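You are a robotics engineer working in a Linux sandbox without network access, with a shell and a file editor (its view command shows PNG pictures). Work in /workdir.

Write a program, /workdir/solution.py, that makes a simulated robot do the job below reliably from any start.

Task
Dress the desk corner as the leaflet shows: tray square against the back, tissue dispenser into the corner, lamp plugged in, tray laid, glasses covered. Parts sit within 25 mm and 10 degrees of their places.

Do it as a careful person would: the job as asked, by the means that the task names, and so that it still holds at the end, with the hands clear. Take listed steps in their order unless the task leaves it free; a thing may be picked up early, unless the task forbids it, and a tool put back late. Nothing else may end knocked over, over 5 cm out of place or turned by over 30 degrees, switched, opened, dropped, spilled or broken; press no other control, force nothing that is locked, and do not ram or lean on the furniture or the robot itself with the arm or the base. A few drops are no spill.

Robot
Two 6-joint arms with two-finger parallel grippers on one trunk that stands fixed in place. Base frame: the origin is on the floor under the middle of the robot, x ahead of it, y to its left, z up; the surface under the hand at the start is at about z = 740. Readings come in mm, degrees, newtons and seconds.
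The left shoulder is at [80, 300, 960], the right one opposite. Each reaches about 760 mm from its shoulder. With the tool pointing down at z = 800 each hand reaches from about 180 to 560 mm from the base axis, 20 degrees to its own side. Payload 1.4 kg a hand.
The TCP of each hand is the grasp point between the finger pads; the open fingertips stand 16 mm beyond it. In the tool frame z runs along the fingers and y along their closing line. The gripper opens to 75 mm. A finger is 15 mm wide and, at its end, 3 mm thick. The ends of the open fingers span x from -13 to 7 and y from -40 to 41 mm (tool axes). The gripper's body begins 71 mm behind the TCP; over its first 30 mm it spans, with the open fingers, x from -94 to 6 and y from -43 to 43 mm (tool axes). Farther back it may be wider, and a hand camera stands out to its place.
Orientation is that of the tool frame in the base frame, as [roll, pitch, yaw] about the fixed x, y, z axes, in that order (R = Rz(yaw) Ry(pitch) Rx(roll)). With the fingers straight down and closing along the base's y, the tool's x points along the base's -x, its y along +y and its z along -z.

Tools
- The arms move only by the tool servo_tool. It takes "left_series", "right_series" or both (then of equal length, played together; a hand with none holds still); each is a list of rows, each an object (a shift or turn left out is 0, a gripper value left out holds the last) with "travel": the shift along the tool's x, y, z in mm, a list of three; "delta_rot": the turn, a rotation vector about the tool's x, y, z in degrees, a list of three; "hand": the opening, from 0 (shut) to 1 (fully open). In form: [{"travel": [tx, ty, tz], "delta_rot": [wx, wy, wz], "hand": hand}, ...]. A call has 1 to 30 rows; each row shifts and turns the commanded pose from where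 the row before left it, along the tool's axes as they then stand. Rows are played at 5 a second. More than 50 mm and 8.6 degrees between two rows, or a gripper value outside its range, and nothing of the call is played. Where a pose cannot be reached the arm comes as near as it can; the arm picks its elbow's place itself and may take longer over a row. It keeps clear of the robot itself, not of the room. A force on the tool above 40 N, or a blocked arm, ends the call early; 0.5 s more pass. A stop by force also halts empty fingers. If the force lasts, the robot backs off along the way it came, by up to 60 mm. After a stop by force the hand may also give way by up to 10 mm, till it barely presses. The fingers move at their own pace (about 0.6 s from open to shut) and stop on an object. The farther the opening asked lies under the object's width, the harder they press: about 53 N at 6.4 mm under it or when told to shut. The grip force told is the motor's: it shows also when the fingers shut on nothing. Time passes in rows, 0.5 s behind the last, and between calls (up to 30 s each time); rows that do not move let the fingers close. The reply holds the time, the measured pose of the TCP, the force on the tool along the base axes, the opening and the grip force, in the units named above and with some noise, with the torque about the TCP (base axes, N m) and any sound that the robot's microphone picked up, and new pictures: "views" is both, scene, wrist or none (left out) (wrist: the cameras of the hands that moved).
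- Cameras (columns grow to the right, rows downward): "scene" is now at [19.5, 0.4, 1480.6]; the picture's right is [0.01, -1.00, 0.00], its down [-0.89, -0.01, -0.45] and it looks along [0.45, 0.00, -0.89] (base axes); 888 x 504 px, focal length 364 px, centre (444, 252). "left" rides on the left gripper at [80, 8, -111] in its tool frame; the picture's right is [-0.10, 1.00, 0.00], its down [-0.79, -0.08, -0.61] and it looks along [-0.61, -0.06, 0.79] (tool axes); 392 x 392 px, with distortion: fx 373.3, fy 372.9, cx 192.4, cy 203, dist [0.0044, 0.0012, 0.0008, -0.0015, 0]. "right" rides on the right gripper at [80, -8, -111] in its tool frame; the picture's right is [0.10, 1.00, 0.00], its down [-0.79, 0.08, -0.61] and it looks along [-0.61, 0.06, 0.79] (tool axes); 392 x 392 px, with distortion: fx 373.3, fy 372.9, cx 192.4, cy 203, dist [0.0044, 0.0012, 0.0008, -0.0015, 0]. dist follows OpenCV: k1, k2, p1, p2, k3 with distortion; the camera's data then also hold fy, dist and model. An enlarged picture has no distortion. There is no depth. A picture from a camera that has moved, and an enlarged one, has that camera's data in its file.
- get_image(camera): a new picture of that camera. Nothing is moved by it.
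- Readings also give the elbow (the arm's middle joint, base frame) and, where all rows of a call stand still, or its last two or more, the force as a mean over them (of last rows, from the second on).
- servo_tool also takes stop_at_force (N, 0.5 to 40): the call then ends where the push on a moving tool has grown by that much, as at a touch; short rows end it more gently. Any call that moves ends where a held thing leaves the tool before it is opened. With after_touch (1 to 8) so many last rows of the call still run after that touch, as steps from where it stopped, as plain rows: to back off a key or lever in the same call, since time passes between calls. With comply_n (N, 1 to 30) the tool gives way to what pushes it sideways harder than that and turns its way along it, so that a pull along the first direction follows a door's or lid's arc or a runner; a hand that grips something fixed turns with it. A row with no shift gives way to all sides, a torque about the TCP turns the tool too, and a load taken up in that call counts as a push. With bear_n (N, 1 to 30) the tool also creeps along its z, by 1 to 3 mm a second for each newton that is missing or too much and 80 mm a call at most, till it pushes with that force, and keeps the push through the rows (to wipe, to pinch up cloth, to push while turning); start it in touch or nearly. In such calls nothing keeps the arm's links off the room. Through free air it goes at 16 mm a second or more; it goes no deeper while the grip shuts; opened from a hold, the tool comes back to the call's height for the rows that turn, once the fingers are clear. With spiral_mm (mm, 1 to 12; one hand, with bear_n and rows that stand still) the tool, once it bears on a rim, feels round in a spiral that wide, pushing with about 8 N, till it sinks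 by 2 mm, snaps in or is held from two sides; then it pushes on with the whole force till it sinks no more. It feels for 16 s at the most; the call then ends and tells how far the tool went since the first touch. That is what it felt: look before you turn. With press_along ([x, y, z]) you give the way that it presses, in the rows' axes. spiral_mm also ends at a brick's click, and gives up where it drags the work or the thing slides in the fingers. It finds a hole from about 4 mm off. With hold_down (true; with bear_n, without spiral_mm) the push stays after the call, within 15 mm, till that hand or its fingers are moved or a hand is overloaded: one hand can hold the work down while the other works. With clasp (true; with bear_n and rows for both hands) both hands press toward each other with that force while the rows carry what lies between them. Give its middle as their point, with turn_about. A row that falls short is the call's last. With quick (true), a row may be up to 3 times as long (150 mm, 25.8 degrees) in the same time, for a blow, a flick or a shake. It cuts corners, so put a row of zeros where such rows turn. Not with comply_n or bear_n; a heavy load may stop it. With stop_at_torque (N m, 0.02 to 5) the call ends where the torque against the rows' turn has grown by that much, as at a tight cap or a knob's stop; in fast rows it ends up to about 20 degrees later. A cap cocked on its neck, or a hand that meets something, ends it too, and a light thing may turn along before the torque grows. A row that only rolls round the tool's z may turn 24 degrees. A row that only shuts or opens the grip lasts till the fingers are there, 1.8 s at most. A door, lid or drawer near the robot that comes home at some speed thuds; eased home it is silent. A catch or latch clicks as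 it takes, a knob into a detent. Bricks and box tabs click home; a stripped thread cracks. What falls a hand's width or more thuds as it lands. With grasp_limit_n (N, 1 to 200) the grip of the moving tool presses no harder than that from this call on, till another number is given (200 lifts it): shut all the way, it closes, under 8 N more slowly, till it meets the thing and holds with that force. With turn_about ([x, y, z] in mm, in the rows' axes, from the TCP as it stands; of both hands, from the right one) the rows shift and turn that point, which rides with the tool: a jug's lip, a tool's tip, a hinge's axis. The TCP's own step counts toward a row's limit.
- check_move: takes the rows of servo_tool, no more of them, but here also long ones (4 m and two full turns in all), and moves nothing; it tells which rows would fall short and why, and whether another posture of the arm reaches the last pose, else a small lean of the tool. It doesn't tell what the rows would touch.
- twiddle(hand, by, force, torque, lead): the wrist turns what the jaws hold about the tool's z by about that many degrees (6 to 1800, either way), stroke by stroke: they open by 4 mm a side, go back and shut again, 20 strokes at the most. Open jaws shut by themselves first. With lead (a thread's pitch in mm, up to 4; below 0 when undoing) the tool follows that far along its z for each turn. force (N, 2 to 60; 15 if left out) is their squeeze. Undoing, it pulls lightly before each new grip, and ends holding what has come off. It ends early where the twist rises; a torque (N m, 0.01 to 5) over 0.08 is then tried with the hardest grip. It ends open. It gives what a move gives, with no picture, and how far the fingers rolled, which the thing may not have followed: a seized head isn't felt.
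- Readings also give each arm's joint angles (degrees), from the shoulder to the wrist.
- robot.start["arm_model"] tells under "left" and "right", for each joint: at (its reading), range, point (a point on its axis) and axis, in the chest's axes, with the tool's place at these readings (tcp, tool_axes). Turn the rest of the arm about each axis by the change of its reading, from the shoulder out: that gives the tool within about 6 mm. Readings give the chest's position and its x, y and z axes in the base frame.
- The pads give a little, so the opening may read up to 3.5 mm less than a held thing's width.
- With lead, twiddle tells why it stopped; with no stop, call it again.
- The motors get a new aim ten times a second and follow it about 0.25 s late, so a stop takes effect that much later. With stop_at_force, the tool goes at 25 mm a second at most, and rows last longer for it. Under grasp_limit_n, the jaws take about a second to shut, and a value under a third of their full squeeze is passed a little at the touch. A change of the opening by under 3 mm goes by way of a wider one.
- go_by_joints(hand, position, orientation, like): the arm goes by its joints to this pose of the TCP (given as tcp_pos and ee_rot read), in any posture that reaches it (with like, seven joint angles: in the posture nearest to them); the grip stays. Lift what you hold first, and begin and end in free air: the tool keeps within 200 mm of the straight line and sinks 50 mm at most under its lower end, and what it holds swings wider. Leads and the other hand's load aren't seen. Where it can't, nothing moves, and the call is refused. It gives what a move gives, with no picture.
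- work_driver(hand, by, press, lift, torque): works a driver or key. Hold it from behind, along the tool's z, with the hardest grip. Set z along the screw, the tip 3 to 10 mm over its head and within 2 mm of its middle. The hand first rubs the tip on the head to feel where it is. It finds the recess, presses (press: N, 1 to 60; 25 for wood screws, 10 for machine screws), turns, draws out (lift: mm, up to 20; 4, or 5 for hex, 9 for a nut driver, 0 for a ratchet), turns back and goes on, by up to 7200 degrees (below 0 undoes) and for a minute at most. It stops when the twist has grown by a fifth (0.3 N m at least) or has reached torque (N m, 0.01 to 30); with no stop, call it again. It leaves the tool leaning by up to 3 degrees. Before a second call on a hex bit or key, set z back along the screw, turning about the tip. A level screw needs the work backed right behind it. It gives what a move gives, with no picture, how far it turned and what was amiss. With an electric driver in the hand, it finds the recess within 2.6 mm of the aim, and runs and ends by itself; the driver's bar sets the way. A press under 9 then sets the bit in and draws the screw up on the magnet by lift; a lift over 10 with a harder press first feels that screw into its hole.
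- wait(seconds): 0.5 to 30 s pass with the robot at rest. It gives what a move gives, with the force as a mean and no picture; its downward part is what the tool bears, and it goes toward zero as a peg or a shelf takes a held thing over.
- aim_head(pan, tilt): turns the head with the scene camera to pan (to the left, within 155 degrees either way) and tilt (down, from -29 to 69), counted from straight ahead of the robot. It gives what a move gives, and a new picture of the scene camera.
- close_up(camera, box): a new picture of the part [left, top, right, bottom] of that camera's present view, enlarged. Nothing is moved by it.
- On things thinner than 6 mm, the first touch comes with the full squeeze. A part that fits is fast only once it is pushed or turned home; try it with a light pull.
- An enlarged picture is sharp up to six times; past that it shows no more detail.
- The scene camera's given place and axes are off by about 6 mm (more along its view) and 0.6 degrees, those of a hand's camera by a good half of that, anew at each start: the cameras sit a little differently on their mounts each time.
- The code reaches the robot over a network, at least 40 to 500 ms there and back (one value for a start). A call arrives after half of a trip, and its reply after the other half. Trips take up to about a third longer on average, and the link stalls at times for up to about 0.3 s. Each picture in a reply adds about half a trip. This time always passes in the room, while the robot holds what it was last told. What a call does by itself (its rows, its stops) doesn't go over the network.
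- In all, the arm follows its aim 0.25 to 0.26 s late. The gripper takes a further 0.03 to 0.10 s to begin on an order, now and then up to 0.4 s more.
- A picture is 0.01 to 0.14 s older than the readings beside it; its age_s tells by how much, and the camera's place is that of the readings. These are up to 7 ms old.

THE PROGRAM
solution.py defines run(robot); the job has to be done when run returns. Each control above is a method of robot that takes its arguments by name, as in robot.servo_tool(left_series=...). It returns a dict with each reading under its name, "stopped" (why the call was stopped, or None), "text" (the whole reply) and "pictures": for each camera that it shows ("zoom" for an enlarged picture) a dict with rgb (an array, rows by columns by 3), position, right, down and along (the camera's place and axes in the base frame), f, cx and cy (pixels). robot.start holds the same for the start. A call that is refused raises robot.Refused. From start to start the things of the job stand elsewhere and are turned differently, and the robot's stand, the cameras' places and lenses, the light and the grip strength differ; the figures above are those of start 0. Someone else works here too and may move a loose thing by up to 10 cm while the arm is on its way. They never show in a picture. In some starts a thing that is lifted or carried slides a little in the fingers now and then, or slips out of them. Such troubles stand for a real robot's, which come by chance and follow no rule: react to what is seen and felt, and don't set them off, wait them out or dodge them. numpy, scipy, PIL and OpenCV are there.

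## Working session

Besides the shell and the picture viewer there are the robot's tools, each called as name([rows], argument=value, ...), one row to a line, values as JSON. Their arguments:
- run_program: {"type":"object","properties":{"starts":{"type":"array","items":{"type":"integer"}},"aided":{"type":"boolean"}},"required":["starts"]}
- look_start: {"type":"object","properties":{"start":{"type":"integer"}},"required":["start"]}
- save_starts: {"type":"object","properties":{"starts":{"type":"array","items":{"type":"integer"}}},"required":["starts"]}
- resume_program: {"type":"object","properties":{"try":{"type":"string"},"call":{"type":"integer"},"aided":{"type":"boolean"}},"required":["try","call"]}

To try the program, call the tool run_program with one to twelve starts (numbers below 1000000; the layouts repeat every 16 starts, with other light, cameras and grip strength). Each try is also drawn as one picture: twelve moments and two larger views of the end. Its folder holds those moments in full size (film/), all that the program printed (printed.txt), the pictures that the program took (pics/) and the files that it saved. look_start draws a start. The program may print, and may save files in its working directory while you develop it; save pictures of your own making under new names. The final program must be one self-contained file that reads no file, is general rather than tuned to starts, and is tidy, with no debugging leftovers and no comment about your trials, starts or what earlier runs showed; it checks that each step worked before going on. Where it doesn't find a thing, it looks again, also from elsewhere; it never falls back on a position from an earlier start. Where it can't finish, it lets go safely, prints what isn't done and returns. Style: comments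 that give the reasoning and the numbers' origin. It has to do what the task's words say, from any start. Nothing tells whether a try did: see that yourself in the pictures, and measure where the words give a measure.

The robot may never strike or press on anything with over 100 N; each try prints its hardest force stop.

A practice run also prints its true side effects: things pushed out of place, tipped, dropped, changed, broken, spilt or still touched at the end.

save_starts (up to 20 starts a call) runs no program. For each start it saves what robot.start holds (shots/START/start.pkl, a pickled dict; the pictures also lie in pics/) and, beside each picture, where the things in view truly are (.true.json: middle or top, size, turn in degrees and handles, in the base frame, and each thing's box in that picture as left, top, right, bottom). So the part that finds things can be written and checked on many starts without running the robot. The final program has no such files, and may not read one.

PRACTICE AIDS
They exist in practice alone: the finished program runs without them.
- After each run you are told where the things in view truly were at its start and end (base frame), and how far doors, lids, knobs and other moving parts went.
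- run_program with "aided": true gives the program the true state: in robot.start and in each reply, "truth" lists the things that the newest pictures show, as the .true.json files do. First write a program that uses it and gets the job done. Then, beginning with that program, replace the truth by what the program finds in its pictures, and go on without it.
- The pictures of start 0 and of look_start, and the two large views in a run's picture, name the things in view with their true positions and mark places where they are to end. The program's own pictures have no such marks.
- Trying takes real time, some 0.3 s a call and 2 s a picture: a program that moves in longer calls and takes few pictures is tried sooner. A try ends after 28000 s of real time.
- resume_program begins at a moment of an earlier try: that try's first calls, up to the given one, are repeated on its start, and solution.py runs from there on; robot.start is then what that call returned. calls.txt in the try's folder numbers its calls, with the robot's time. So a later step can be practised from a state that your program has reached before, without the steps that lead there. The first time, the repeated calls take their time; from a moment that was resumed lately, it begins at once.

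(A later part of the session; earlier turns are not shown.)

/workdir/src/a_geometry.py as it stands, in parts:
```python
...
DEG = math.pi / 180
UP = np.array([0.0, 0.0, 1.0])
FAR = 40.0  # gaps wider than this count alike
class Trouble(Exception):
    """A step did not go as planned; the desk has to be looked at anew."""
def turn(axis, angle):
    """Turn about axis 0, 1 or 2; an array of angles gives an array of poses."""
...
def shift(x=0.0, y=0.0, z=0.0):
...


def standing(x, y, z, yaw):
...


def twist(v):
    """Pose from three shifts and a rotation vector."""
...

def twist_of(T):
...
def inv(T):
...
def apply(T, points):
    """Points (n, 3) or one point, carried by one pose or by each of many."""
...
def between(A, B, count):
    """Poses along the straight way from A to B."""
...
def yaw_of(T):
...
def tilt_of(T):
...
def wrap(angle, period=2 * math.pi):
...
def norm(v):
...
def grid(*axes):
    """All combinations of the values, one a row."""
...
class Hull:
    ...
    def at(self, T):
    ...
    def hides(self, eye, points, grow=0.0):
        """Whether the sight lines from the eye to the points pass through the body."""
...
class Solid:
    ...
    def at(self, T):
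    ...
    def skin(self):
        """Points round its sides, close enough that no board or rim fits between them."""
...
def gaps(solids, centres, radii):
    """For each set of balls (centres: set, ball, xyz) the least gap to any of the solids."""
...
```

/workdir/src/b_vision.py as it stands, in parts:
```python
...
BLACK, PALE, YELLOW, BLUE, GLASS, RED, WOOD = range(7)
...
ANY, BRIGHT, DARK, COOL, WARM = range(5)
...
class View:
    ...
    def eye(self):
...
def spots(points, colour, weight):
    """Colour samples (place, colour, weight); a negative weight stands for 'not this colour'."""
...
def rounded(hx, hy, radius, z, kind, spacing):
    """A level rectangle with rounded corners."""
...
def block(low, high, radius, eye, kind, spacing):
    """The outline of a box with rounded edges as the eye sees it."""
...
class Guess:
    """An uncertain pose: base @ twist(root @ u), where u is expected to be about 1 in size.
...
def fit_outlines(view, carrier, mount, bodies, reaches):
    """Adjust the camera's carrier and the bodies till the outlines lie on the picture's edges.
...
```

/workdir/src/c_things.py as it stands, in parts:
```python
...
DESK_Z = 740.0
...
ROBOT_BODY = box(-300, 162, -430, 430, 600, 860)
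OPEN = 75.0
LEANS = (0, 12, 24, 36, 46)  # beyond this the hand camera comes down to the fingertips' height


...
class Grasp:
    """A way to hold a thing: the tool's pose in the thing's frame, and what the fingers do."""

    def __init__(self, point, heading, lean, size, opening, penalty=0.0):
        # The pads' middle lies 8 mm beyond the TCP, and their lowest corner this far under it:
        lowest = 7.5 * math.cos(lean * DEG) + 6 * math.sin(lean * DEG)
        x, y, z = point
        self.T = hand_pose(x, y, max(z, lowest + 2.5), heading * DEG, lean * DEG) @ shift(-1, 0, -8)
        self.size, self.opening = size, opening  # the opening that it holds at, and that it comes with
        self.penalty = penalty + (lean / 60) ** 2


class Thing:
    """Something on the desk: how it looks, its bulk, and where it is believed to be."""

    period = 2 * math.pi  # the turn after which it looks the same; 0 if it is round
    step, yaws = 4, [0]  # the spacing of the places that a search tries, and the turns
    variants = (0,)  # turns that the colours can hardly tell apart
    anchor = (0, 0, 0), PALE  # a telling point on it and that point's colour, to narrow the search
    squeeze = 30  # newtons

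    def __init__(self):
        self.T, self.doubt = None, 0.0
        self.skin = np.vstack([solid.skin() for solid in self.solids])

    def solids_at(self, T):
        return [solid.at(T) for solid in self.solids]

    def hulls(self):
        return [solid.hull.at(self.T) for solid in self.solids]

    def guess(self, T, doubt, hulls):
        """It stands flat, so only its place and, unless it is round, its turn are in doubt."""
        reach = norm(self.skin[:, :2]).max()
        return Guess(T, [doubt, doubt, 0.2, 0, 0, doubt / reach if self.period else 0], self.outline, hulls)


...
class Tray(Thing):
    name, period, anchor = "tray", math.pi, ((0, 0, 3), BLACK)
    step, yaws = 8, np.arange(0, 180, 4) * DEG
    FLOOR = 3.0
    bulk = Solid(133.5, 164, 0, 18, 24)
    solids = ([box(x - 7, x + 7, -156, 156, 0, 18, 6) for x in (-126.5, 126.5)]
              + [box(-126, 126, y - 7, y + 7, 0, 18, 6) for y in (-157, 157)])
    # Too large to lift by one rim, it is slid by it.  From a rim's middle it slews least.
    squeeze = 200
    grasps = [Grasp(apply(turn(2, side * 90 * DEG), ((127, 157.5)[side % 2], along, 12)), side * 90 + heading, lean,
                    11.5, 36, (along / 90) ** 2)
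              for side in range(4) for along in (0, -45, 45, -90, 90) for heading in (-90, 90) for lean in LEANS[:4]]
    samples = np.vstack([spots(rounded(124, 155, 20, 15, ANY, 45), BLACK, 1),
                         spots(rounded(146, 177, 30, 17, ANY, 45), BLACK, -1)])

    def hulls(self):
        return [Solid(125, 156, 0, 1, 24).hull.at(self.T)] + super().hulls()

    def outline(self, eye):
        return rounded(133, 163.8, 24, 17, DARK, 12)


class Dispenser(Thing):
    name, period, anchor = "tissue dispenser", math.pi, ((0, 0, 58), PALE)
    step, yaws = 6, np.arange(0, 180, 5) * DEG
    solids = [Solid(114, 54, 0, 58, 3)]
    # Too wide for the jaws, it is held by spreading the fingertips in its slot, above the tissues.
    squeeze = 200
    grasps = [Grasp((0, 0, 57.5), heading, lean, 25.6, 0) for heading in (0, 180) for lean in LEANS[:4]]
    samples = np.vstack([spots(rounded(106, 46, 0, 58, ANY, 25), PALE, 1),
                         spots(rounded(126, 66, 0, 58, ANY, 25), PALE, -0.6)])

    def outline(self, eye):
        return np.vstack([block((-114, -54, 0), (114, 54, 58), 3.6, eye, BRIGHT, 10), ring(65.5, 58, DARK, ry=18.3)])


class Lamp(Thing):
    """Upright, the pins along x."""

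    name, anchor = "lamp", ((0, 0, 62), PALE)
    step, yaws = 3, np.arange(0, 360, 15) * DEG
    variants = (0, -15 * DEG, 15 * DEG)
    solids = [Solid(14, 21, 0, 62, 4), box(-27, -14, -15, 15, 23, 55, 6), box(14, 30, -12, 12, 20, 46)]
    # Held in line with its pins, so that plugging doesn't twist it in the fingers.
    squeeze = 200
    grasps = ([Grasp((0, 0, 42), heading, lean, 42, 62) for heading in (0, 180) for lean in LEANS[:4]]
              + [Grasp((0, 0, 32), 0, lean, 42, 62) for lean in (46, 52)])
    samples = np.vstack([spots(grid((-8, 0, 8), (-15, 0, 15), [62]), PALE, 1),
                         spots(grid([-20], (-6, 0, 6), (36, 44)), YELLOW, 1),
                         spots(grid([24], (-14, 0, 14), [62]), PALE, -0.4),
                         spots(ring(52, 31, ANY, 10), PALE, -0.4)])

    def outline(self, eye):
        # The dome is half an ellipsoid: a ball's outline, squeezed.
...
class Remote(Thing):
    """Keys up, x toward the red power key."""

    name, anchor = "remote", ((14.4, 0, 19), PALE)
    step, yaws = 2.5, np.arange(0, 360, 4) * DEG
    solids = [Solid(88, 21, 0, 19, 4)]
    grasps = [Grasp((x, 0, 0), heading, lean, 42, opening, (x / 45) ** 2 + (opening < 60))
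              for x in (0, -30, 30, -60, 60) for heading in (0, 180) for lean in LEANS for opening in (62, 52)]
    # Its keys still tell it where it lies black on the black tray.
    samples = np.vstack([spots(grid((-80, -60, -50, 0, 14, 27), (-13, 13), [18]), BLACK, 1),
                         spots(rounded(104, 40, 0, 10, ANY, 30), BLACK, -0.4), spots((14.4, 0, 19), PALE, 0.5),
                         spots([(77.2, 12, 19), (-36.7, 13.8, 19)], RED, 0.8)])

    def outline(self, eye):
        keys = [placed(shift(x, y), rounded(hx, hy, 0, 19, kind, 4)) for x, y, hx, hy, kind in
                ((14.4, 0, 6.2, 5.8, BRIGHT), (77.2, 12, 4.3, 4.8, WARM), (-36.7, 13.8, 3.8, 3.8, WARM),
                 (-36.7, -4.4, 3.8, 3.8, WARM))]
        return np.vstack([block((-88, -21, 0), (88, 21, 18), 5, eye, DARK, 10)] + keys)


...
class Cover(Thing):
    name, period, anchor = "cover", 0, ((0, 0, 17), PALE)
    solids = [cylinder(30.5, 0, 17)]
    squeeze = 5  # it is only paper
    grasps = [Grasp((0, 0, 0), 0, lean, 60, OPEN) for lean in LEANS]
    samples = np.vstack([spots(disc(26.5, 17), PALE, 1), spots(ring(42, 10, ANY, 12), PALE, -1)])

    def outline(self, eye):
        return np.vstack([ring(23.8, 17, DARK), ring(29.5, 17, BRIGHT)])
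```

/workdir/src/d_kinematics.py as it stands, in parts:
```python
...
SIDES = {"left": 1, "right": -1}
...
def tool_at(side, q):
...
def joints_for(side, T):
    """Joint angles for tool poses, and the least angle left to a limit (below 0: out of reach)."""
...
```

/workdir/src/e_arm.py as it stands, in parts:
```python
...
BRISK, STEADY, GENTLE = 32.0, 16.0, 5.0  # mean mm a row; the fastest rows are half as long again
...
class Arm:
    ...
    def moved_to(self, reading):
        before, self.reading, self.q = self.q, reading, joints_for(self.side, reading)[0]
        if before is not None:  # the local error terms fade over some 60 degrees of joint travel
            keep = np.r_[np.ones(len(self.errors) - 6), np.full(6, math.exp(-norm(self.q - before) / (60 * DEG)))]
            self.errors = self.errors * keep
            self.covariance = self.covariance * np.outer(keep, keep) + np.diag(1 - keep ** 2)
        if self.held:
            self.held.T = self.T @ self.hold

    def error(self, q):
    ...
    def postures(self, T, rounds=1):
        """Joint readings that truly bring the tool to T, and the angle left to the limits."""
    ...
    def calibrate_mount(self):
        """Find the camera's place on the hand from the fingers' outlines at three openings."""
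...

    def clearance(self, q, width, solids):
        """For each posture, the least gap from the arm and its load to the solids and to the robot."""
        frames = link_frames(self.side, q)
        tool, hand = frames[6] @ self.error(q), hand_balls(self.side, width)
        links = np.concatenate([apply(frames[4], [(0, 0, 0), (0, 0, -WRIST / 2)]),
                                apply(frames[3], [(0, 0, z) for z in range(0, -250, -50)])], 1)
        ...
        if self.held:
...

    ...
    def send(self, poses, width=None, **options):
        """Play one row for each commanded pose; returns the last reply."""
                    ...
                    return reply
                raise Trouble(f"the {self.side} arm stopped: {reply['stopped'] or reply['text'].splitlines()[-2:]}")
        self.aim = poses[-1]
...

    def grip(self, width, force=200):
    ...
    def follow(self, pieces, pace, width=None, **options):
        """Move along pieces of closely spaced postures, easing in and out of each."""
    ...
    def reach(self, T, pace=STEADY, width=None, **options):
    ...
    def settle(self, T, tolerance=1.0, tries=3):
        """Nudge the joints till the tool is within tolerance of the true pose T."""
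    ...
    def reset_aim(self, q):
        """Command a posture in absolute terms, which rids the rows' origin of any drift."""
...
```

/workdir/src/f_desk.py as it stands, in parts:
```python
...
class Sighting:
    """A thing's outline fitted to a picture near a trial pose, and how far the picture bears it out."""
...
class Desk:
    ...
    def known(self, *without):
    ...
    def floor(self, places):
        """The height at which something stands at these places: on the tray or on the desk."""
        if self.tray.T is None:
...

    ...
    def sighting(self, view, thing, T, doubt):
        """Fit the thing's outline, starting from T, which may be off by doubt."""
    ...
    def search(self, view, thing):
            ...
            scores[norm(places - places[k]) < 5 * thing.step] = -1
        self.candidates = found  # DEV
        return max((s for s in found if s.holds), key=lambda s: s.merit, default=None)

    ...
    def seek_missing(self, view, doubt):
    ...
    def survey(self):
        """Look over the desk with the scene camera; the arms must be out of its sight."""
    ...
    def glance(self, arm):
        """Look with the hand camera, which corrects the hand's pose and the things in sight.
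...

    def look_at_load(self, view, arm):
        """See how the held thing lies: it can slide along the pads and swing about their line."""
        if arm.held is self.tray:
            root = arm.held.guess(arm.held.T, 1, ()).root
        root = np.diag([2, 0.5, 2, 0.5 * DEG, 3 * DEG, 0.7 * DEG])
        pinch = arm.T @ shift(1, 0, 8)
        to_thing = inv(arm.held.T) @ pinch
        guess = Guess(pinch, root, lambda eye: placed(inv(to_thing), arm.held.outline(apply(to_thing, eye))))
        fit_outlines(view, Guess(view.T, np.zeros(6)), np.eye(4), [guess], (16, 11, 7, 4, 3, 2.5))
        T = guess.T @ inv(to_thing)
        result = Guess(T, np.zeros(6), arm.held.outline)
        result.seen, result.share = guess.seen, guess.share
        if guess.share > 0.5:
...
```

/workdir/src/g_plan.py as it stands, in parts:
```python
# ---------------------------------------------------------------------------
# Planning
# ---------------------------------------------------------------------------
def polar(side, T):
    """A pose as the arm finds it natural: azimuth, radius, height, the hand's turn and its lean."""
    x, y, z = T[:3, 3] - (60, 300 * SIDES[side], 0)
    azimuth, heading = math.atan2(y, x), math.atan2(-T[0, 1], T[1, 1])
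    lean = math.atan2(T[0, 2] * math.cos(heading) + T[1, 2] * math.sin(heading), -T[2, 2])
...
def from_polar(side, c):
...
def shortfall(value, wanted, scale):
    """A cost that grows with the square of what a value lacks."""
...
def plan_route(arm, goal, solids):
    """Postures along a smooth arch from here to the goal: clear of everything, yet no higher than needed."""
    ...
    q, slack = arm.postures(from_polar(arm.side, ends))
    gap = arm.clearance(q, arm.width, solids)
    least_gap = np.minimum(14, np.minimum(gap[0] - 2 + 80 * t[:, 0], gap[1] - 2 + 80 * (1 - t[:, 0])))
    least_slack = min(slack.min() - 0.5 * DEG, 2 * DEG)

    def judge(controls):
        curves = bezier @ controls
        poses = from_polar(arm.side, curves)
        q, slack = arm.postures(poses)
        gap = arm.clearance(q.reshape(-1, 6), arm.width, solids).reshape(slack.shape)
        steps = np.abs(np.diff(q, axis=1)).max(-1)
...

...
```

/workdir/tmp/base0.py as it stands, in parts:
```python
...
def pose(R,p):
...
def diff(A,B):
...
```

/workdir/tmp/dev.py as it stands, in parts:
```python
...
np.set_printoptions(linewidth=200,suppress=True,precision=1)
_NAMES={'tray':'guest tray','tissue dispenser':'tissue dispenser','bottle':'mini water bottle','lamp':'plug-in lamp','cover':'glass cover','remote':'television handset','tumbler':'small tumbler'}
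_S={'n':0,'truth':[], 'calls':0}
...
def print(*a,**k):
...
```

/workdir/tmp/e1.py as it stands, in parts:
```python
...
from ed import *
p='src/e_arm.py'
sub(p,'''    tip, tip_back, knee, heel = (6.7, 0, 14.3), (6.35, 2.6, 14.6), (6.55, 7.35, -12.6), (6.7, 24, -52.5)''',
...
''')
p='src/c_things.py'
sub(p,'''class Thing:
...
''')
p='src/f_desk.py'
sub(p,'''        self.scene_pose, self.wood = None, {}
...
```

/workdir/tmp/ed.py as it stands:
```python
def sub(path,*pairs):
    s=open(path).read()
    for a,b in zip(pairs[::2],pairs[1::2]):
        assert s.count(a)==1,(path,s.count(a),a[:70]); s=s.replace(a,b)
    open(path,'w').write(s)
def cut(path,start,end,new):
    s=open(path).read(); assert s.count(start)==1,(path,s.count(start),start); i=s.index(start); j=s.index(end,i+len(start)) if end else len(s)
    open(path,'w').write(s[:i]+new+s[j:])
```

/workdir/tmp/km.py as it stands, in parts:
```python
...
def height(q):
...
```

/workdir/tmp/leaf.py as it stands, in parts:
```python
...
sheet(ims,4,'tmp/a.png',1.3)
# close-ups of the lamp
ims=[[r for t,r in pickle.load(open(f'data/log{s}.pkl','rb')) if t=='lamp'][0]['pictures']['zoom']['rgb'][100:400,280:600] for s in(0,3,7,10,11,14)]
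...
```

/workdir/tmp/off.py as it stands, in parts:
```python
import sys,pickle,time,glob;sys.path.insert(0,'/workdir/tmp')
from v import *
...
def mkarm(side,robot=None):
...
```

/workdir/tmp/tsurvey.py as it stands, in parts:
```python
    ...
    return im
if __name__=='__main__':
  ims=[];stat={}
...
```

```bash
cd /workdir && cat > tmp/e2.py <<'E'
import sys;sys.path.insert(0,'tmp')
from ed import *
p='src/c_things.py'
sub(p,'''"remote", ((14.4, 0, 19), PALE)''','''"remote", ((77.2, 12, 19), RED)''',
'''spots((14.4, 0, 19), PALE, 0.5),
                         spots([(77.2, 12, 19), (-36.7, 13.8, 19)], RED, 0.8)])''','''spots((14.4, 0, 19), BLACK, -0.5),
                         spots((77.2, 12, 19), RED, 0.5), spots((-36.7, 13.8, 19), RED, 0.3)])''',
'''    squeeze = 30  # newtons
''','''    squeeze = 30  # newtons
    # How far it may shift and turn in a grip: ahead, along the closing line, up; then about these.
    play = (3, 0.5, 3, 0.5 * DEG, 4 * DEG, 0.7 * DEG)
''','''        self.T, self.doubt = None, 0.0
''','''        self.T, self.doubt, self.homes = None, 0.0, []  # homes: the poses in which it may belong
''','''    squeeze = 200
    grasps = [Grasp(apply(turn''','''    squeeze, play = 200, (3, 1, 0.3, 0, 0, 3 * DEG)
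    grasps = [Grasp(apply(turn''','''    squeeze = 200
    grasps = [Grasp((0, 0, 57.5)''','''    squeeze, play = 200, (3, 1, 2, 1 * DEG, 3 * DEG, 2 * DEG)
    grasps = [Grasp((0, 0, 57.5)''','''        # The pads' middle lies 8 mm beyond the TCP, and their lowest corner this far under it:
        lowest = 7.5 * math.cos(lean * DEG) + 6 * math.sin(lean * DEG)
''','''        lowest = 7.5 * math.cos(lean * DEG) + 6 * math.sin(lean * DEG)  # a fingertip, under the pinch
''','''lean * DEG) @ shift(-1, 0, -8)''','''lean * DEG) @ shift(*-PINCH)''','''OPEN = 75.0
''','''OPEN = 75.0
PINCH = np.array([1.0, 0, 8])  # the middle of the fingers' ends, in the tool frame
''')
p='src/f_desk.py'
cut(p,'    def look_at_load(',None,'''    def look_at_load(self, view, arm):
        """See how the held thing lies in the fingers."""
        thing, tool = arm.held, arm.T
        pinch = inv(thing.T) @ standing(*apply(tool, PINCH), math.atan2(-tool[0, 1], tool[1, 1]))
        axes = pinch[:3, :3]
        rates = np.block([[axes, np.cross(pinch[:3, 3], axes.T).T], [np.zeros((3, 3)), axes]])
        guess = Guess(thing.T, rates * thing.play, thing.outline, self.hulls(thing))
        fit_outlines(view, Guess(view.T, np.zeros(6)), np.eye(4), [guess], (24, 16, 11, 7, 4, 3, 2.5))
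        if guess.share > 0.5:
            arm.hold, thing.T = inv(tool) @ guess.T, guess.T
        return Sighting(view, thing, guess)
''')
sub(p,'''        self.candidates = found  # DEV
''','''        found += [self.sighting(view, thing, home, 6) for home in thing.homes
                  if not any(norm(home[:3, 3] - other.T[:3, 3]) < 30 for other in self.known(thing, self.tray))]
        self.candidates = found  # DEV
''')
p='src/e_arm.py'
sub(p,'''    def clearance(self, q, width, solids):
        """For each posture, the least gap from the arm and its load to the solids and to the robot."""''',
'''    def clearance(self, q, width, solids, loaded=False):
        """For each posture, the least gap from the arm, and its load, to the solids and to the robot."""''',
'''        if self.held:
            found.append(gaps(''','''        if loaded and self.held:
            found.append(gaps(''',
'''{reply['stopped'] or reply['text'].splitlines()[-2:]}")''','''{reply['stopped'] or 'out of reach'}")''')
p='src/g_plan.py'
sub(p,'gap = arm.clearance(q, arm.width, solids)','gap = arm.clearance(q, arm.width, solids, True)',
'arm.width, solids).reshape','arm.width, solids, True).reshape',
'''    least_slack = min(slack.min() - 0.5 * DEG, 2 * DEG)
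''','''    least_slack = min(slack.min() - 0.5 * DEG, 2 * DEG)
    if slack[1] < -2 * DEG or gap[1] < 0:
        raise Trouble(f"the {arm.side} arm can't get there")
''')
open(p,'a').write('''

def plan_approach(arm, T, point, solids):
    """A pose from which the open hand can go straight to T, and in which its camera shows the point."""
    behind = np.array([-T[1, 1], T[0, 1], 0])  # against the heading, so the fingers stay astride the thing
    slant, length = grid(np.arange(0, 71, 10) * DEG, (45, 70, 100)).T
    offsets = length[:, None] * (np.cos(slant)[:, None] * UP + np.sin(slant)[:, None] * behind)
    poses = shift(*np.moveaxis(offsets[:, None] * np.array([0.25, 0.5, 0.75, 1])[:, None], -1, 0)) @ T
    q, slack = arm.postures(poses)
    gap = arm.clearance(q.reshape(-1, 6), arm.width, solids).reshape(slack.shape)
    _, down, ahead = apply(inv(poses[:, -1] @ arm.mount), point).T
    cost = (shortfall(gap, 25, 6).max(1) + shortfall(slack, 6 * DEG, 2 * DEG).max(1) + shortfall(offsets[:, 2], 80, 25)
            + shortfall(np.arctan2(down, ahead), -13 * DEG, 4 * DEG))  # the picture ends 28 degrees above its middle
    return poses[cost.argmin(), -1]


def grasp_costs(arm, thing, grasps, places, solids, step=15 * DEG):
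    """What each grasp costs at each place, infinite if it can't be done, and the turn of a round thing for it."""
    turns = np.arange(0, 2 * math.pi, step) if thing.period == 0 else np.zeros(1)
    poses = (places[:, None] @ turn(2, turns))[:, :, None] @ np.array([grasp.T for grasp in grasps])
    in_reach, costs = joints_for(arm.side, poses)[1] > -17 * DEG, np.full(poses.shape[:3], np.inf)
    openings = np.array([max(grasp.opening, grasp.size) for grasp in grasps])
    for opening in np.unique(openings):
        chosen = in_reach & (openings == opening)
        if chosen.any():
            q, slack = arm.postures(poses[chosen])
            if thing.lifted:
                slack = np.minimum(slack, joints_for(arm.side, shift(0, 0, LIFT) @ tool_at(arm.side, q))[1])
            gap = arm.clearance(q, opening, solids)
            cost = shortfall(gap, 22, 7) + shortfall(slack, 14 * DEG, 6 * DEG) + 0.3 * q[:, 5] ** 2
            costs[chosen] = np.where((gap > 3) & (slack > 2 * DEG), cost, np.inf)
    return costs.min(1) + [grasp.penalty for grasp in grasps], turns[costs.argmin(1)]


def stopovers(desk, thing, keep_out):
    """Poses in which the thing can stand free and in the scene camera's sight, and a cost for each."""
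    places = desk.places(45, 55)
    places = places[(places[:, 0] > 230) & (norm((places - thing.T[:3, 3])[:, :2]) < 600)]
    places[:, 2] = desk.floor(places)
    yaws = np.arange(0, thing.period or 0.1, 30 * DEG) + yaw_of(thing.T)
    poses = standing(*places.T[..., None], yaws).reshape(-1, 4, 4)
    skins = apply(poses, thing.skin)
    gap = gaps(desk.solids(thing) + keep_out, skins, 0)
    hidden = np.any([hull.hides(desk.scene_pose[:3, 3], skins[:, ::4].reshape(-1, 3)) for hull in desk.hulls(thing)], 0)
    free = (gap > 18) & (hidden.reshape(len(poses), -1).mean(1) < 0.15)
    for home in thing.homes:  # nothing is to come to its place before its turn
        free &= norm((poses - home)[:, :2, 3]) > 45
    cost = shortfall(gap, FAR, 15) + norm((poses - thing.T)[:, :2, 3]) / 300 + (poses[:, 2, 3] > DESK_Z)
    return poses[free], cost[free]


class Move:
    """One arm takes a thing with a grasp and sets it down; the turns are those of a round thing."""

    def __init__(self, cost, arm, thing, grasp, take_turn, place, final):
        self.cost, self.arm, self.thing, self.grasp = cost, arm, thing, grasp
        self.take_turn, self.place, self.final = take_turn, place, final


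def plan_move(desk, arms, thing, goals, keep_out=()):
    """The first move of the cheapest way to a goal, or aside if there are no goals; None if there is no way.

    Where no grasp suits both ends, the thing is set down on the way and taken anew, by either hand.
    """
    hop, solids, ends, moves = 5.0, desk.solids(thing), {}, []  # hop: the cost of setting it down once more
    for arm in arms:
        costs, turns = ends[arm] = grasp_costs(arm, thing, thing.grasps, np.array([thing.T] + goals), solids)
        if goals:
            costs[1:, [not grasp.final for grasp in thing.grasps]] = np.inf
            k, g = np.unravel_index((costs[0] + costs[1:]).argmin(), costs[1:].shape)
            moves.append(Move(costs[0, g] + costs[k + 1, g], arm, thing, thing.grasps[g], turns[0, g],
                              goals[k] @ turn(2, turns[k + 1, g]), True))
    if min([move.cost for move in moves], default=np.inf) > hop + 2:
        places, extra = stopovers(desk, thing, list(keep_out))
        tables = {}
        for arm in arms:
            costs = ends[arm][0]
            rankings = [costs[0], costs[1:].min(0, initial=np.inf), [grasp.penalty for grasp in thing.grasps]]
            useful = np.unique([np.argsort(ranking)[:5] for ranking in rankings])
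            tables[arm] = useful, *grasp_costs(arm, thing, [thing.grasps[g] for g in useful], places, solids, 30 * DEG)
        onward = np.zeros(len(places))  # what it costs to get on from each stopover, by one move or by two
        if goals:
            once = np.min([(costs + ends[arm][0][1:, useful].min(0)).min(1)
                           for arm, (useful, costs, _) in tables.items()], 0) + hop
            twice = np.min([(costs + (costs + (extra + once)[:, None]).min(0)).min(1)
                            for _, costs, _ in tables.values()], 0) + hop
            onward = np.minimum(once, twice)
        for arm, (useful, costs, turns) in tables.items():
            total = ends[arm][0][0, useful] + costs + (extra + onward)[:, None]
            k, g = np.unravel_index(total.argmin(), total.shape)
            moves.append(Move(total[k, g], arm, thing, thing.grasps[useful[g]], ends[arm][1][0, useful[g]],
                              places[k] @ turn(2, turns[k, g]), False))
    return min((move for move in moves if move.cost < np.inf), key=lambda move: move.cost, default=None)


def plan_slide(desk):
    """Poses along which the tray can slide home, turning close by the back board, and what is in its way."""
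    tray, corner = desk.tray, desk.corner.T
    start = inv(corner) @ tray.T
    (x, y), yaw = start[:2, 3], yaw_of(start)
    rim = rounded(133.5, 164, 24, 9, ANY, 15)[:, :3]
    beside = [t for t in desk.known(tray, desk.corner) if desk.floor(t.T[None, :3, 3])[0] == DESK_Z and t.T[2, 3] < 760]
    t, ways = np.linspace(0, 1, 31), []
    for turned in [a for a in (wrap(-yaw, math.pi) + k * math.pi for k in (-1, 0, 1)) if abs(a) < 115 * DEG]:
        for swerve in (0, -20, 20, -45, 45, -75, 75):
            yaws = yaw + turned * np.clip((t - 0.1) / 0.7, 0, 1)
            ys = np.interp(t, (0, 0.1, 0.35, 0.6, 0.85), (y, y, y / 2 + swerve, y / 2 + swerve, 0))
            # It keeps 15 mm from the board while it turns, as it slews a little in the grip.
            limit = -apply(turn(2, yaws), rim)[..., 0].max(1) - np.interp(t, (0, 0.1, 0.85, 1), (0, 15, 15, 0))
            xs = np.minimum(np.interp(t, (0.1, 0.85), (x, -133.5)), limit)
            xs[0] = x
            poses = corner @ standing(xs, ys, 0, yaws)
            rims = apply(poses, rim)
            found = {thing: gaps(thing.solids_at(thing.T), rims, 0) for thing in beside}
            blockers = [thing for thing, gap in found.items() if gap.min() < min(10, gap[0] - 2)]
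            cost = (10 * len(blockers) + sum(shortfall(gap.min(), 25, 10) for thing, gap in found.items()
                                             if thing not in blockers)
                    + 3 * (desk.dispenser in blockers) + abs(swerve) / 30 + abs(turned))
            ways.append((cost, poses, blockers))
    return min(ways, key=lambda way: way[0])[1:]
''')
sub(p,'''# Planning
# ---------------------------------------------------------------------------
''','''# Planning
# ---------------------------------------------------------------------------
LIFT = 35.0  # a load is raised this far straight up, which clears the tray's rim


''')
p='src/c_things.py'
sub(p,'opening, penalty=0.0):','opening, penalty=0.0, final=True):','''        self.penalty = penalty + (lean / 60) ** 2
''','''        self.penalty, self.final = penalty + (lean / 60) ** 2, final  # final: fit for the last move
''','''42, 62) for heading in (0, 180) for lean in LEANS[:4]]''','''42, 62, final=False) for heading in (0, 180) for lean in LEANS[:4]]''',
'''    squeeze = 30  # newtons
''','''    squeeze, lifted = 30, True  # the grip's force in newtons, and whether it is carried
''','''    squeeze, play = 200, (3, 1, 0.3''','''    squeeze, lifted, play = 200, False, (3, 1, 0.3''')
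E
python3 tmp/e2.py
cat > src/h_task.py <<'E'


# ---------------------------------------------------------------------------
# The job
# ---------------------------------------------------------------------------
class Step:
    """A place on the leaflet, in the corner's frame, and the things that can fill it."""

    def __init__(self, name, things, corner, x, y, z, on=None):
        self.name, self.things, self.home, self.on = name, things, corner.T @ shift(x, y, z), on
        self.tries = 0
        for thing in things:
            thing.homes.append(self.home)

    def goal(self):
        under = self.on and self.on.filled_by(1)
        return shift(*(under.T - self.on.home)[:2, 3]) @ self.home if under else self.home

    def filled_by(self, share):
        """The thing that sits here within this share of the task's 25 mm and 10 degrees."""
        for thing in self.things:
            if thing.T is not None:
                off = inv(self.goal()) @ thing.T
                turned = abs(wrap(yaw_of(off), thing.period)) if thing.period else 0
                if norm(off[:3, 3]) < share * thing.allowance and max(turned, tilt_of(off)) < share * 10 * DEG:
                    return thing
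        return None

    def done(self):
        """Well inside the limits is wanted, but after three tries inside them will do."""
        return self.filled_by(0.5 if self.tries < 3 else 0.85) is not None


class Job:
    def __init__(self, robot):
        self.robot, self.desk = robot, Desk(robot)
        self.arms, self.steps = [Arm(robot, side) for side in SIDES], []

    def list_steps(self):
        """The leaflet's steps in its order; the places were measured on its plan of the desk."""
        desk, corner, floor = self.desk, self.desk.corner, Tray.FLOOR
        sides = (("left", 105), ("right", -105))
        glasses = [Step(f"the {side} tumbler", desk.tumblers, corner, -180, y, floor) for side, y in sides]
        self.steps = [Step("the tray", [desk.tray], corner, -133.5, 0, 0),
                      Step("the tissue dispenser", [desk.dispenser], corner, -114, 336, 0),
                      Step("the lamp", [desk.lamp], corner, -22, 0, 52),
                      *[Step(f"the {side} bottle", desk.bottles, corner, -64, y, floor) for side, y in sides],
                      Step("the remote", [desk.remote], corner, -149, 0, floor), *glasses,
                      *[Step(f"the {side} cover", desk.covers, corner, -180, y, floor + Cover.SEAT, glass)
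                        for (side, y), glass in zip(sides, glasses)]]

    # -- getting about ------------------------------------------------------
    def go(self, arm, T):
        self.park(*[other for other in self.arms if other is not arm])
        arm.follow([plan_route(arm, T, self.desk.solids(arm.held))], STEADY if arm.held else BRISK)

    def park(self, *arms):
        for arm in arms:
            if np.abs(arm.q - arm.parked).max() > 5 * DEG:
                goal = tool_at(arm.side, arm.parked) @ arm.error(arm.parked)
                arm.follow([plan_route(arm, goal, self.desk.solids(arm.held))], BRISK)
                arm.reset_aim(arm.parked)

    def look(self, arm, wanted=None):
        """Glance with the hand camera; the wanted thing has to be about where it is expected."""
        view, sightings = self.desk.glance(arm)
        if wanted and not (wanted in sightings and sightings[wanted].holds):
            raise Trouble(f"the {wanted.name} is not where it was")
        return view

    def vantages(self, arm):
        """Poses high over the desk, from which the hand camera looks down ahead."""
        inward = -SIDES[arm.side]
        poses = from_polar(arm.side, grid(np.arange(-60, 61, 20) * DEG * inward, (250, 330, 420), (1000, 1060),
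                                          np.array([-50, 0, 50]) * DEG, np.array([-20, 0]) * DEG))
        q, slack = arm.postures(poses)
        return poses[(slack > 8 * DEG) & (arm.clearance(q, OPEN, self.desk.solids()) > 30)]

    def shown_from(self, arm, poses, points):
        """For each pose, which points the hand camera would show between and above the fingers."""
        shown, hulls = [], self.desk.hulls()
        for camera in poses @ arm.mount:
            right, down, ahead = apply(inv(camera), points).T
            seen = (np.abs(right) < 0.42 * ahead) & (down > -0.45 * ahead) & (down < 0.02 * ahead)
            for hull in hulls:
                seen[seen] = ~hull.hides(camera[:3, 3], points[seen], -3)
            shown.append(seen)
        return np.array(shown)

    def get_bearings(self, arm):
        """Learn the arm's errors from three far-apart views of what the scene camera has found."""
        poses = self.vantages(arm)
        marks = np.vstack([apply(thing.T, thing.skin[::3]) for thing in self.desk.known(self.desk.leaflet)])
        merit, q = np.sqrt(self.shown_from(arm, poses, marks).sum(1)), arm.postures(poses)[0]
        for _ in range(3):
            k = merit.argmax()
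            self.go(arm, poses[k])
            self.desk.seek_missing(self.look(arm), 3)
            merit *= np.minimum(norm(q - q[k]) / (70 * DEG), 1)

    def hunt(self, things):
        """Look for lost things with the hand cameras, first where the scene camera can't see."""
        desk = self.desk
        places = desk.places(25, 20) + 15 * UP
        hidden = np.any([hull.hides(desk.scene_pose[:3, 3], places) for hull in desk.hulls()], 0)
        worth = np.where(hidden, 1.0, 0.1)
        options = [(arm, poses) for arm in self.arms for poses in [self.vantages(arm)]]
        shown = np.vstack([self.shown_from(arm, poses, places) for arm, poses in options])
        options = [(arm, T) for arm, poses in options for T in poses]
        for _ in range(14):
            if any(thing.T is not None for thing in things):
                return
            k = (shown @ worth).argmax()
            arm, T = options[k]
            self.go(arm, T)
            desk.seek_missing(self.look(arm), 3)
            worth[shown[k]] *= 0.2
        raise Trouble(f"the {things[0].name} can't be found")

    # -- taking and leaving -------------------------------------------------
    def take(self, arm, thing, grasp, turned=0.0):
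        in_thing = turn(2, turned) @ grasp.T
        arm.grip(grasp.opening)
        T = thing.T @ in_thing
        self.go(arm, plan_approach(arm, T, apply(T, PINCH), self.desk.solids(thing)))
        self.look(arm, thing)
        # A second look from close by, with the fingers not yet round it.
        T = thing.T @ in_thing
        arm.reach(between(arm.T, T, 3)[1])
        self.look(arm, thing)
        T = thing.T @ in_thing
        arm.reach(T, 8)
        arm.settle(T)
        miss = twist_of(inv(arm.T) @ T)
        if norm(miss[:3]) > 5:
            raise Trouble(f"the fingers met something on the way to the {thing.name}")
        arm.grip(0 if grasp.opening > grasp.size else OPEN, thing.squeeze)
        print("DEV took", thing.name, arm.width, miss[:3])
        if not -6 < arm.width - grasp.size < 4:
            raise Trouble(f"the {thing.name} was not caught")
        # The pads centre it and square it; what is left of the miss lies in their plane.
        thing.T = thing.T @ turn(2, turned)
        arm.held, arm.grasp, arm.hold = thing, grasp, twist(miss * (1, 0, 1, 0, 1, 0)) @ inv(grasp.T)

    def leave(self, arm):
        thing, grasp = arm.held, arm.grasp
        arm.held = None
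        arm.grip(grasp.opening)
        T = arm.T
        arm.reach(plan_approach(arm, T, apply(T, PINCH), self.desk.solids(thing)), 10)
        thing.doubt = 3
        self.look(arm)

    def carry_to(self, arm, place, pace=GENTLE):
        """Move the load straight to this pose."""
        arm.reach(place @ inv(arm.hold), pace)

    def set_down(self, arm, place):
        thing = arm.held
        self.go(arm, shift(0, 0, LIFT) @ place @ inv(arm.hold))
        self.look(arm)
        self.carry_to(arm, shift(0, 0, 7) @ place)
        arm.settle(shift(0, 0, 7) @ place @ inv(arm.hold))
        self.carry_to(arm, shift(0, 0, -1.5) @ place, 3)
        print("DEV put", thing.name, twist_of(inv(place) @ thing.T) * (1, 1, 1, 57, 57, 57))

    def stand(self, arm, height):
        """Let go of the load, which stands level at this height."""
        thing = arm.held
        thing.T = standing(*thing.T[:2, 3], height, yaw_of(thing.T))
        self.leave(arm)

    def transfer(self, move, step=None):
        arm, thing, desk = move.arm, move.thing, self.desk
        print("DEV move", arm.side, thing.name, round(move.cost, 1), move.place[:3, 3], move.final, thing.grasps.index(move.grasp))
        self.take(arm, thing, move.grasp, move.take_turn)
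        arm.reach(shift(0, 0, LIFT) @ arm.T, 8)
        self.look(arm)
        if move.final and thing is desk.lamp:
            return self.plug_in(arm, step.goal())
        if move.final and step.on:
            return self.cover(arm, move.place, step)
        if move.final and thing is desk.dispenser:
            # It comes down clear of both boards and is then slid against them.
            into_corner = desk.corner.T[:3, :3] @ (1, 1, 0)
            self.set_down(arm, shift(*-14 * into_corner) @ move.place)
            self.carry_to(arm, shift(*1 * into_corner) @ move.place, 3)
        else:
            self.set_down(arm, move.place)
        self.stand(arm, move.place[2, 3])

    def plug_in(self, arm, home):
        ahead = home[:3, 0]
        self.go(arm, shift(*-75 * ahead) @ home @ inv(arm.hold))
        self.look(arm)
        before = shift(*-24 * ahead) @ home
        self.carry_to(arm, shift(*-40 * ahead) @ home, 8)
        self.look(arm)
        self.carry_to(arm, before)
        arm.settle(before @ inv(arm.hold), 0.5)
        self.look(arm)
        print("DEV lamp", twist_of(inv(home) @ arm.held.T) * (1, 1, 1, 57, 57, 57))
        arm.send(np.array([arm.aim] * 3), bear_n=22, spiral_mm=4, press_along=(arm.T[:3, :3].T @ ahead).tolist())
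        arm.aim = arm.reading
        print("DEV lamp", twist_of(inv(home) @ arm.held.T) * (1, 1, 1, 57, 57, 57))
        self.look(arm)
        print("DEV lamp", twist_of(inv(home) @ arm.held.T) * (1, 1, 1, 57, 57, 57))
        arm.held.T = home
        self.leave(arm)

    def cover(self, arm, place, step):
        def over(height):
            return shift(*(step.goal() - place)[:3, 3] + height * UP) @ place

        self.go(arm, over(50) @ inv(arm.hold))
        self.look(arm)
        self.carry_to(arm, over(22))
        arm.settle(over(22) @ inv(arm.hold), 0.5)
        self.look(arm)
        arm.settle(over(20) @ inv(arm.hold), 0.5)
        self.carry_to(arm, over(-1), 3)
        print("DEV cover", twist_of(inv(over(0)) @ arm.held.T) * (1, 1, 1, 57, 57, 57))
        self.look(arm)
        self.stand(arm, place[2, 3])

    def move_aside(self, thing, keep_out):
        move = plan_move(self.desk, self.arms, thing, [], keep_out)
        if move is None:
            raise Trouble(f"the {thing.name} is in the way and can't be moved")
        self.transfer(move)

    def slide_tray(self):
        desk, tray = self.desk, self.desk.tray
        way, blockers = plan_slide(desk)
        if blockers:
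            return self.move_aside(blockers[0], [Tray.bulk.at(T) for T in way])
        options = []
        for arm in self.arms:
            costs = grasp_costs(arm, tray, tray.grasps, way, desk.solids(tray))[0]
            for grasp, cost in zip(tray.grasps, costs.T):
                count = np.r_[cost, np.inf].argmax()  # how far along the way this grasp can follow
                if count > 3:
                    from_front = apply(inv(desk.corner.T) @ way[-1] @ grasp.T, PINCH)[0] < -240
                    merit = count + (4 + 2 * from_front) * (count == len(way)) - cost[0] - cost[:count].mean()
                    options.append((merit, arm, grasp, count))
        if not options:
            raise Trouble("no rim of the tray can be reached")
        _, arm, grasp, count = max(options, key=lambda option: option[0])
        print("DEV slide", arm.side, count, tray.grasps.index(grasp), grasp.T[:3, 3])
        self.take(arm, tray, grasp)
        moved = np.cumsum(np.r_[0, norm(np.diff(apply(way, tray.skin), axis=0)).max(1)])[:count]
        for leg in np.unique(moved // 70):  # after each 70 mm, see how it has slewed in the grip
            q = arm.postures(way[:count][moved // 70 == leg] @ inv(arm.hold), 2)[0]
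            arm.follow([np.vstack([arm.q, q])], 8)
            self.look(arm)
            print("DEV tray", twist_of(inv(way[:count][moved // 70 == leg][-1]) @ tray.T) * (1, 1, 1, 57, 57, 57))
        if count == len(way):
            self.carry_to(arm, shift(*3 * desk.corner.T[:3, 0]) @ way[-1])
        self.stand(arm, DESK_Z)

    # -- the whole ------------------------------------------------------------
    def work_on(self, step):
        desk = self.desk
        placed = [other.filled_by(0.85) for other in self.steps if other is not step]
        things = [thing for thing in step.things if thing not in placed]
        if all(thing.T is None for thing in things):
            self.hunt(things)
        if things[0] is desk.tray:
            return self.slide_tray()
        goal = step.goal()
        goals = [goal, goal @ turn(2, math.pi)] if things[0].period == math.pi else [goal]
        moves = [plan_move(desk, self.arms, thing, goals) for thing in things if thing.T is not None]
        move = min(filter(None, moves), key=lambda move: move.cost, default=None)
        if move is None:
            raise Trouble(f"no way was found to bring {step.name}")
        self.transfer(move, step)

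    def recover(self):
        for arm in self.arms:
            if np.abs(arm.q - arm.parked).max() > 5 * DEG:
                arm.held = None
                arm.grip(OPEN)
                arm.reach(plan_approach(arm, arm.T, apply(arm.T, PINCH), self.desk.solids()), 10)

    def prepare(self):
        for arm in self.arms:  # the hands start over the desk, where nothing is known yet
            if arm.T[2, 3] < 1010:
                arm.reach(shift(0, 0, 1020 - arm.T[2, 3]) @ arm.T)
            arm.reset_aim(arm.parked)
            arm.calibrate_mount()
        self.robot.aim_head(pan=0, tilt=60)
        self.desk.survey()
        self.list_steps()
        for arm in self.arms:
            self.get_bearings(arm)

    def work(self):
        while True:
            try:
                self.park(*self.arms)
                self.desk.survey()
                step = next((step for step in self.steps if not step.done() and step.tries < 6), None)
                if step is None:
                    return
                step.tries += 1
                self.work_on(step)
            except Trouble as trouble:
                print(trouble)
                self.recover()


def run(robot):
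    job = Job(robot)
    job.prepare()
    job.work()
    print("Not done:", [step.name for step in job.steps if not step.done()])
E
python3 - <<'E'
import sys;sys.path.insert(0,'/workdir/tmp')
from ed import *
sub('/workdir/src/c_things.py','''    squeeze = 5  # it is only paper
''','''    SEAT = 66.5  # its foot's height over that of the glass that it covers
    squeeze, allowance = 5, 10  # it is only paper
''','''    squeeze, lifted = 30, True''','''    allowance = 25  # mm that it may be off its place
    squeeze, lifted = 30, True''')
E
cat > tmp/tplan.py <<'E'
from off import *
cams=pickle.load(open('/workdir/tmp/cams.pkl','rb'))
NAMES={'tray':'guest tray','tissue dispenser':'tissue dispenser','bottle':'mini water bottle','lamp':'plug-in lamp','cover':'glass cover','remote':'television handset','tumbler':'small tumbler'}
REM={1:(560,600,10),4:(520,700,10),9:(431,547,192),10:(555,545,180),13:(592,600,-80)}
def layout(s):
    C=cams[s]; d=Desk(None); d.corner.T=C['corner']; d.scene_pose=shift(19,0,1480); left=list(C['things'])
    d.leaflet.T=d.corner.T@standing(170,-330,0,0)
    for t in d.loose:
        k=[i for i,(n,T) in enumerate(left) if n==NAMES[t.name]]
        if not k: x,y,a=REM[s]; t.T=standing(x,y,740,a*DEG); continue
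        T=left.pop(k[0])[1]; t.T=T@(turn(2,np.pi/2) if t.name=='tray' else np.eye(4)); t.T[2,3]=740
    j=Job.__new__(Job); j.desk=d; j.arms=[mkarm(x) for x in SIDES]
    for a in j.arms: a.mount=twist([80.5,8*SIDES[a.side],-110.6,*((-.4967,-.5476,1.6016) if a.side=='left' else (-.5337,-.4841,1.4154))]); a.moved_to(tool_at(a.side,a.parked))
    j.list_steps(); return j
def sim(s):
    j=layout(s); d=j.desk; out=[]
    def transfer(move,step=None):
        a,t,g=move.arm,move.thing,move.grasp
        a.width=g.opening; a.moved_to(tool_at(a.side,a.parked)); T=t.T@turn(2,move.take_turn)@g.T; H=plan_approach(a,T,apply(T,PINCH),d.solids(t)); note=''
        try:
            plan_route(a,H,d.solids()); a.moved_to(tool_at(a.side,a.postures(shift(0,0,LIFT)@T,2)[0])); a.held,a.hold,a.width=t,inv(g.T),g.size
            P=shift(-75)@move.place if move.final and t is d.lamp else shift(-14,-14,LIFT)@move.place if move.final and t is d.dispenser else shift(0,0,LIFT+15*(t in d.covers))@move.place
            q=plan_route(a,P@g.T,d.solids(t)); note='^%d'%((tool_at(a.side,q)@a.hold)[:,2,3].max()-740)
        except Trouble as e: note='!!'+str(e)
        a.held=None; t.T=move.place
        out.append('%s%s:%s g%d c%.0f%s'%(a.side[0].upper(),'' if move.final else '(%d,%d)'%tuple(move.place[:2,3]),t.name[:3],t.grasps.index(g),move.cost,note))
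    j.transfer=transfer
    class Done(Exception): pass
    def take(arm,tray,grasp):
        way,_=plan_slide(d); c=grasp_costs(arm,tray,[grasp],way,d.solids(tray))[0][:,0]; n=np.r_[c,np.inf].argmax(); tray.T=way[n-1]; out.append('%s:tray%s n%d c%.0f'%(arm.side[0].upper(),grasp.T[:2,3].round(),n,c[:n].max())); raise Done
    j.take=take
    t0=time.time()
    while True:
        step=next((x for x in j.steps if not x.done() and x.tries<6),None)
        if step is None: break
        step.tries+=1
        try: j.work_on(step)
        except Done: pass
        except Trouble as e: out.append('!!'+str(e)); step.tries=9
    _p(s,'%.0fs'%(time.time()-t0),' | '.join(out))
_p=print
if __name__=='__main__':
    import off; off.print=lambda *a:None
    for s in map(int,sys.argv[1:]): sim(s)
E
cd tmp && (python3 tplan.py 0 1 2 3 4 5 6 > p1.txt 2>&1 & python3 tplan.py 7 8 9 10 11 13 14 > p2.txt 2>&1; wait; cat p1.txt p2.txt)
```

```text
0 6s L:tray[-127.   49.] n31 c1 | L:tis g0 c3^179 | L:lam g9 c8^143 | R:bot g3 c1^186 | R:bot g2 c0^128 | L(330,554):rem g10 c7^40 | L:rem g2 c1^248 | R:tum g1 c0^81 | R:tum g0 c0^79 | R:cov g0 c5^161 | R:cov g0 c7^124
1 4s L:tray[ -1. 158.] n31 c0 | L:tis g4 c3^39 | L:lam g9 c8^199 | L:bot g4 c1^83 | R:bot g3 c1^83 | L:rem g6 c1^252 | R:tum g2 c0^129 | R:tum g0 c0^80 | L:cov g2 c4^125 | R:cov g0 c3^125
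2 4s L:tray[-127.   -1.] n31 c0 | L:tis g0 c3^41 | !!no way was found to bring the lamp | R:bot g3 c1^84 | R:bot g2 c0^83 | L:rem g4 c0^251 | R:tum g1 c0^81 | R:tum g3 c1^83 | R:cov g1 c4^128 | R:cov g0 c3^125
3 4s R:tray[-127.    1.] n31 c0 | L:tis g0 c4^40 | L:lam g9 c8^143 | R:bot g3 c1^83 | R:bot g2 c0^82 | L:rem g2 c0^249 | R:tum g1 c0^184 | R:tum g0 c0^80 | R:cov g2 c4^129 | R:cov g0 c3^125
4 4s R:tray[-127.   -1.] n31 c0 | L:tis g4 c4^174 | L:lam g9 c8^200 | L:bot g2 c0^82 | R:bot g3 c1^131 | L:rem g6 c1^245 | L:tum g2 c0^80 | R:tum g3 c1^83 | L:cov g0 c3^123 | L:cov g4 c6^127
5 5s L:tray[127.  47.] n22 c8 | L:tray[-127.   -1.] n31 c0 | L:tis g4 c3^179 | !!no way was found to bring the lamp | R:bot g3 c1^85 | R:bot g2 c0^83 | L:rem g2 c1^251 | R:tum g1 c0^81 | R:tum g1 c0^83 | R:cov g2 c4^129 | R:cov g0 c3^125
6 6s R:tray[-127.    1.] n31 c0 | L:tis g1 c4^43 | L(345,280):lam g0 c13^39 | R:lam g9 c7^63 | R:bot g4 c1^189 | R:bot g3 c1^188 | L(345,145):rem g12 c7^123 | R:rem g4 c0^83 | R:tum g2 c0^83 | R:tum g1 c0^83 | R:cov g2 c4^130 | R:cov g0 c3^126
7 4s L:tray[-127.   -1.] n31 c0 | L:tis g0 c3^41 | L:lam g8 c9^201 | R:bot g4 c1^84 | R:bot g2 c0^81 | L:rem g2 c0^250 | R:tum g2 c0^83 | R:tum g2 c1^82 | R:cov g2 c4^130 | R:cov g0 c3^126
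8 5s R:tray[127.  -1.] n31 c0 | L:tis g0 c3^40 | L:lam g8 c8^96 | R:bot g4 c1^131 | R:bot g2 c1^83 | L(424,605):rem g14 c8^128 | L:rem g2 c1^250 | R:tum g2 c0^83 | R:tum g1 c0^83 | R:cov g2 c4^130 | R:cov g0 c3^125
9 7s L(374,700):tis g1 c1^224 | L:tray[127. -91.] n31 c5 | L:tis g1 c4^245 | L:lam g9 c8^143 | L:bot g3 c1^83 | R:bot g2 c0^81 | L(374,655):rem g73 c19^77 | L:rem g2 c1^249 | R:tum g2 c0^82 | R:tum g0 c0^79 | L:cov g2 c4^125 | !!no way was found to bring the right cover
10 5s R:tray[-127.    1.] n31 c0 | L:tis g4 c3^40 | L:lam g8 c12^200 | R:bot g4 c1^83 | R:bot g2 c0^83 | L(424,650):rem g14 c8^45 | L:rem g2 c1^249 | R:tum g2 c0^82 | R:tum g0 c0^80 | L:cov g2 c4^126 | R:cov g0 c3^125
11 12s L:tray[  1. 158.] n31 c0 | L:tis g4 c3^39 | L(284,554):lam g0 c13^39 | L:lam g9 c7^201 | R:bot g3 c1^187 | R:bot g8 c4!!no clear way for the right arm | L(419,554):rem g10 c7^42 | L:rem g2 c1^250 | R:tum g1 c0^80 | R:tum g0 c0^80 | R:cov g1 c4^128 | R:cov g0 c11^124
13 4s L:tray[  1. 158.] n31 c0 | L:tis g0 c4^39 | L:lam g9 c8^143 | L:bot g3 c1^82 | R:bot g2 c0^83 | !!no way was found to bring the remote | R:tum g2 c0^81 | R:tum g0 c0^80 | L:cov g1 c4^124 | L:cov g4 c6^128
14 5s R:tray[-127.   46.] n31 c1 | L:tis g1 c4^231 | L(329,504):lam g0 c13^40 | L:lam g9 c8^201 | R:bot g2 c0^128 | R:bot g2 c0^81 | L:rem g2 c1^285 | R:tum g0 c0^78 | R:tum g2 c0^81 | R:cov g0 c3^126 | R:cov g0 c4^123
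```

```bash
cd /workdir && cat > tmp/q.py <<'E'
from tplan import *
for s,name in((2,'lamp'),(5,'lamp'),(9,'remote')):
    j=layout(s); d=j.desk; t=getattr(d,name); a=j.arms[0]
    d.tray.T=j.steps[0].home; d.dispenser.T=j.steps[1].home
    print(s,(inv(d.corner.T)@t.T)[:2,3],t.T[:2,3],yaw_of(t.T)/DEG)
    P=t.T@np.array([g.T for g in t.grasps]); q,sl=a.postures(P)
    print(' slack',(sl/DEG)[:12]); print(' gap',a.clearance(q,62,d.solids(t))[:12])
E
cd tmp && python3 q.py
```

```text
2 [-189.1  414.3] [421.  353.8] -2.0559758971819426
 slack [ 42.6  60.7  51.2  37.8 -50.  -51.5 -53.1 -54.8  27.5  22.5]
 gap [-28.3 -15.7 -13.6 -13.5 -15.5 -27.6 -28.3 -28.8 -14.7 -14.6]
5 [-208.1  406.3] [352. 396.] 23.07355062326765
 slack [ 50.2  50.   36.5  23.7 -56.3 -57.1 -57.9 -58.8  13.4   8.3]
 gap [-19.8 -17.1 -16.6 -16.2 -18.2 -18.5 -18.6 -18.6 -21.3 -21.5]
9 [-78.5 456.8] [431.  547.1] -168.0951034493974
 slack [-37.9 -37.9 -40.3 -40.3 -43.2 -43.2 -57.3 -57.3 -57.3 -57.3  32.3  32.3]
 gap [-14.7 -14.7 -13.2 -13.2  -9.1  -9.1 -11.7 -11.7 -19.5 -19.5 -10.4 -10.4]
```

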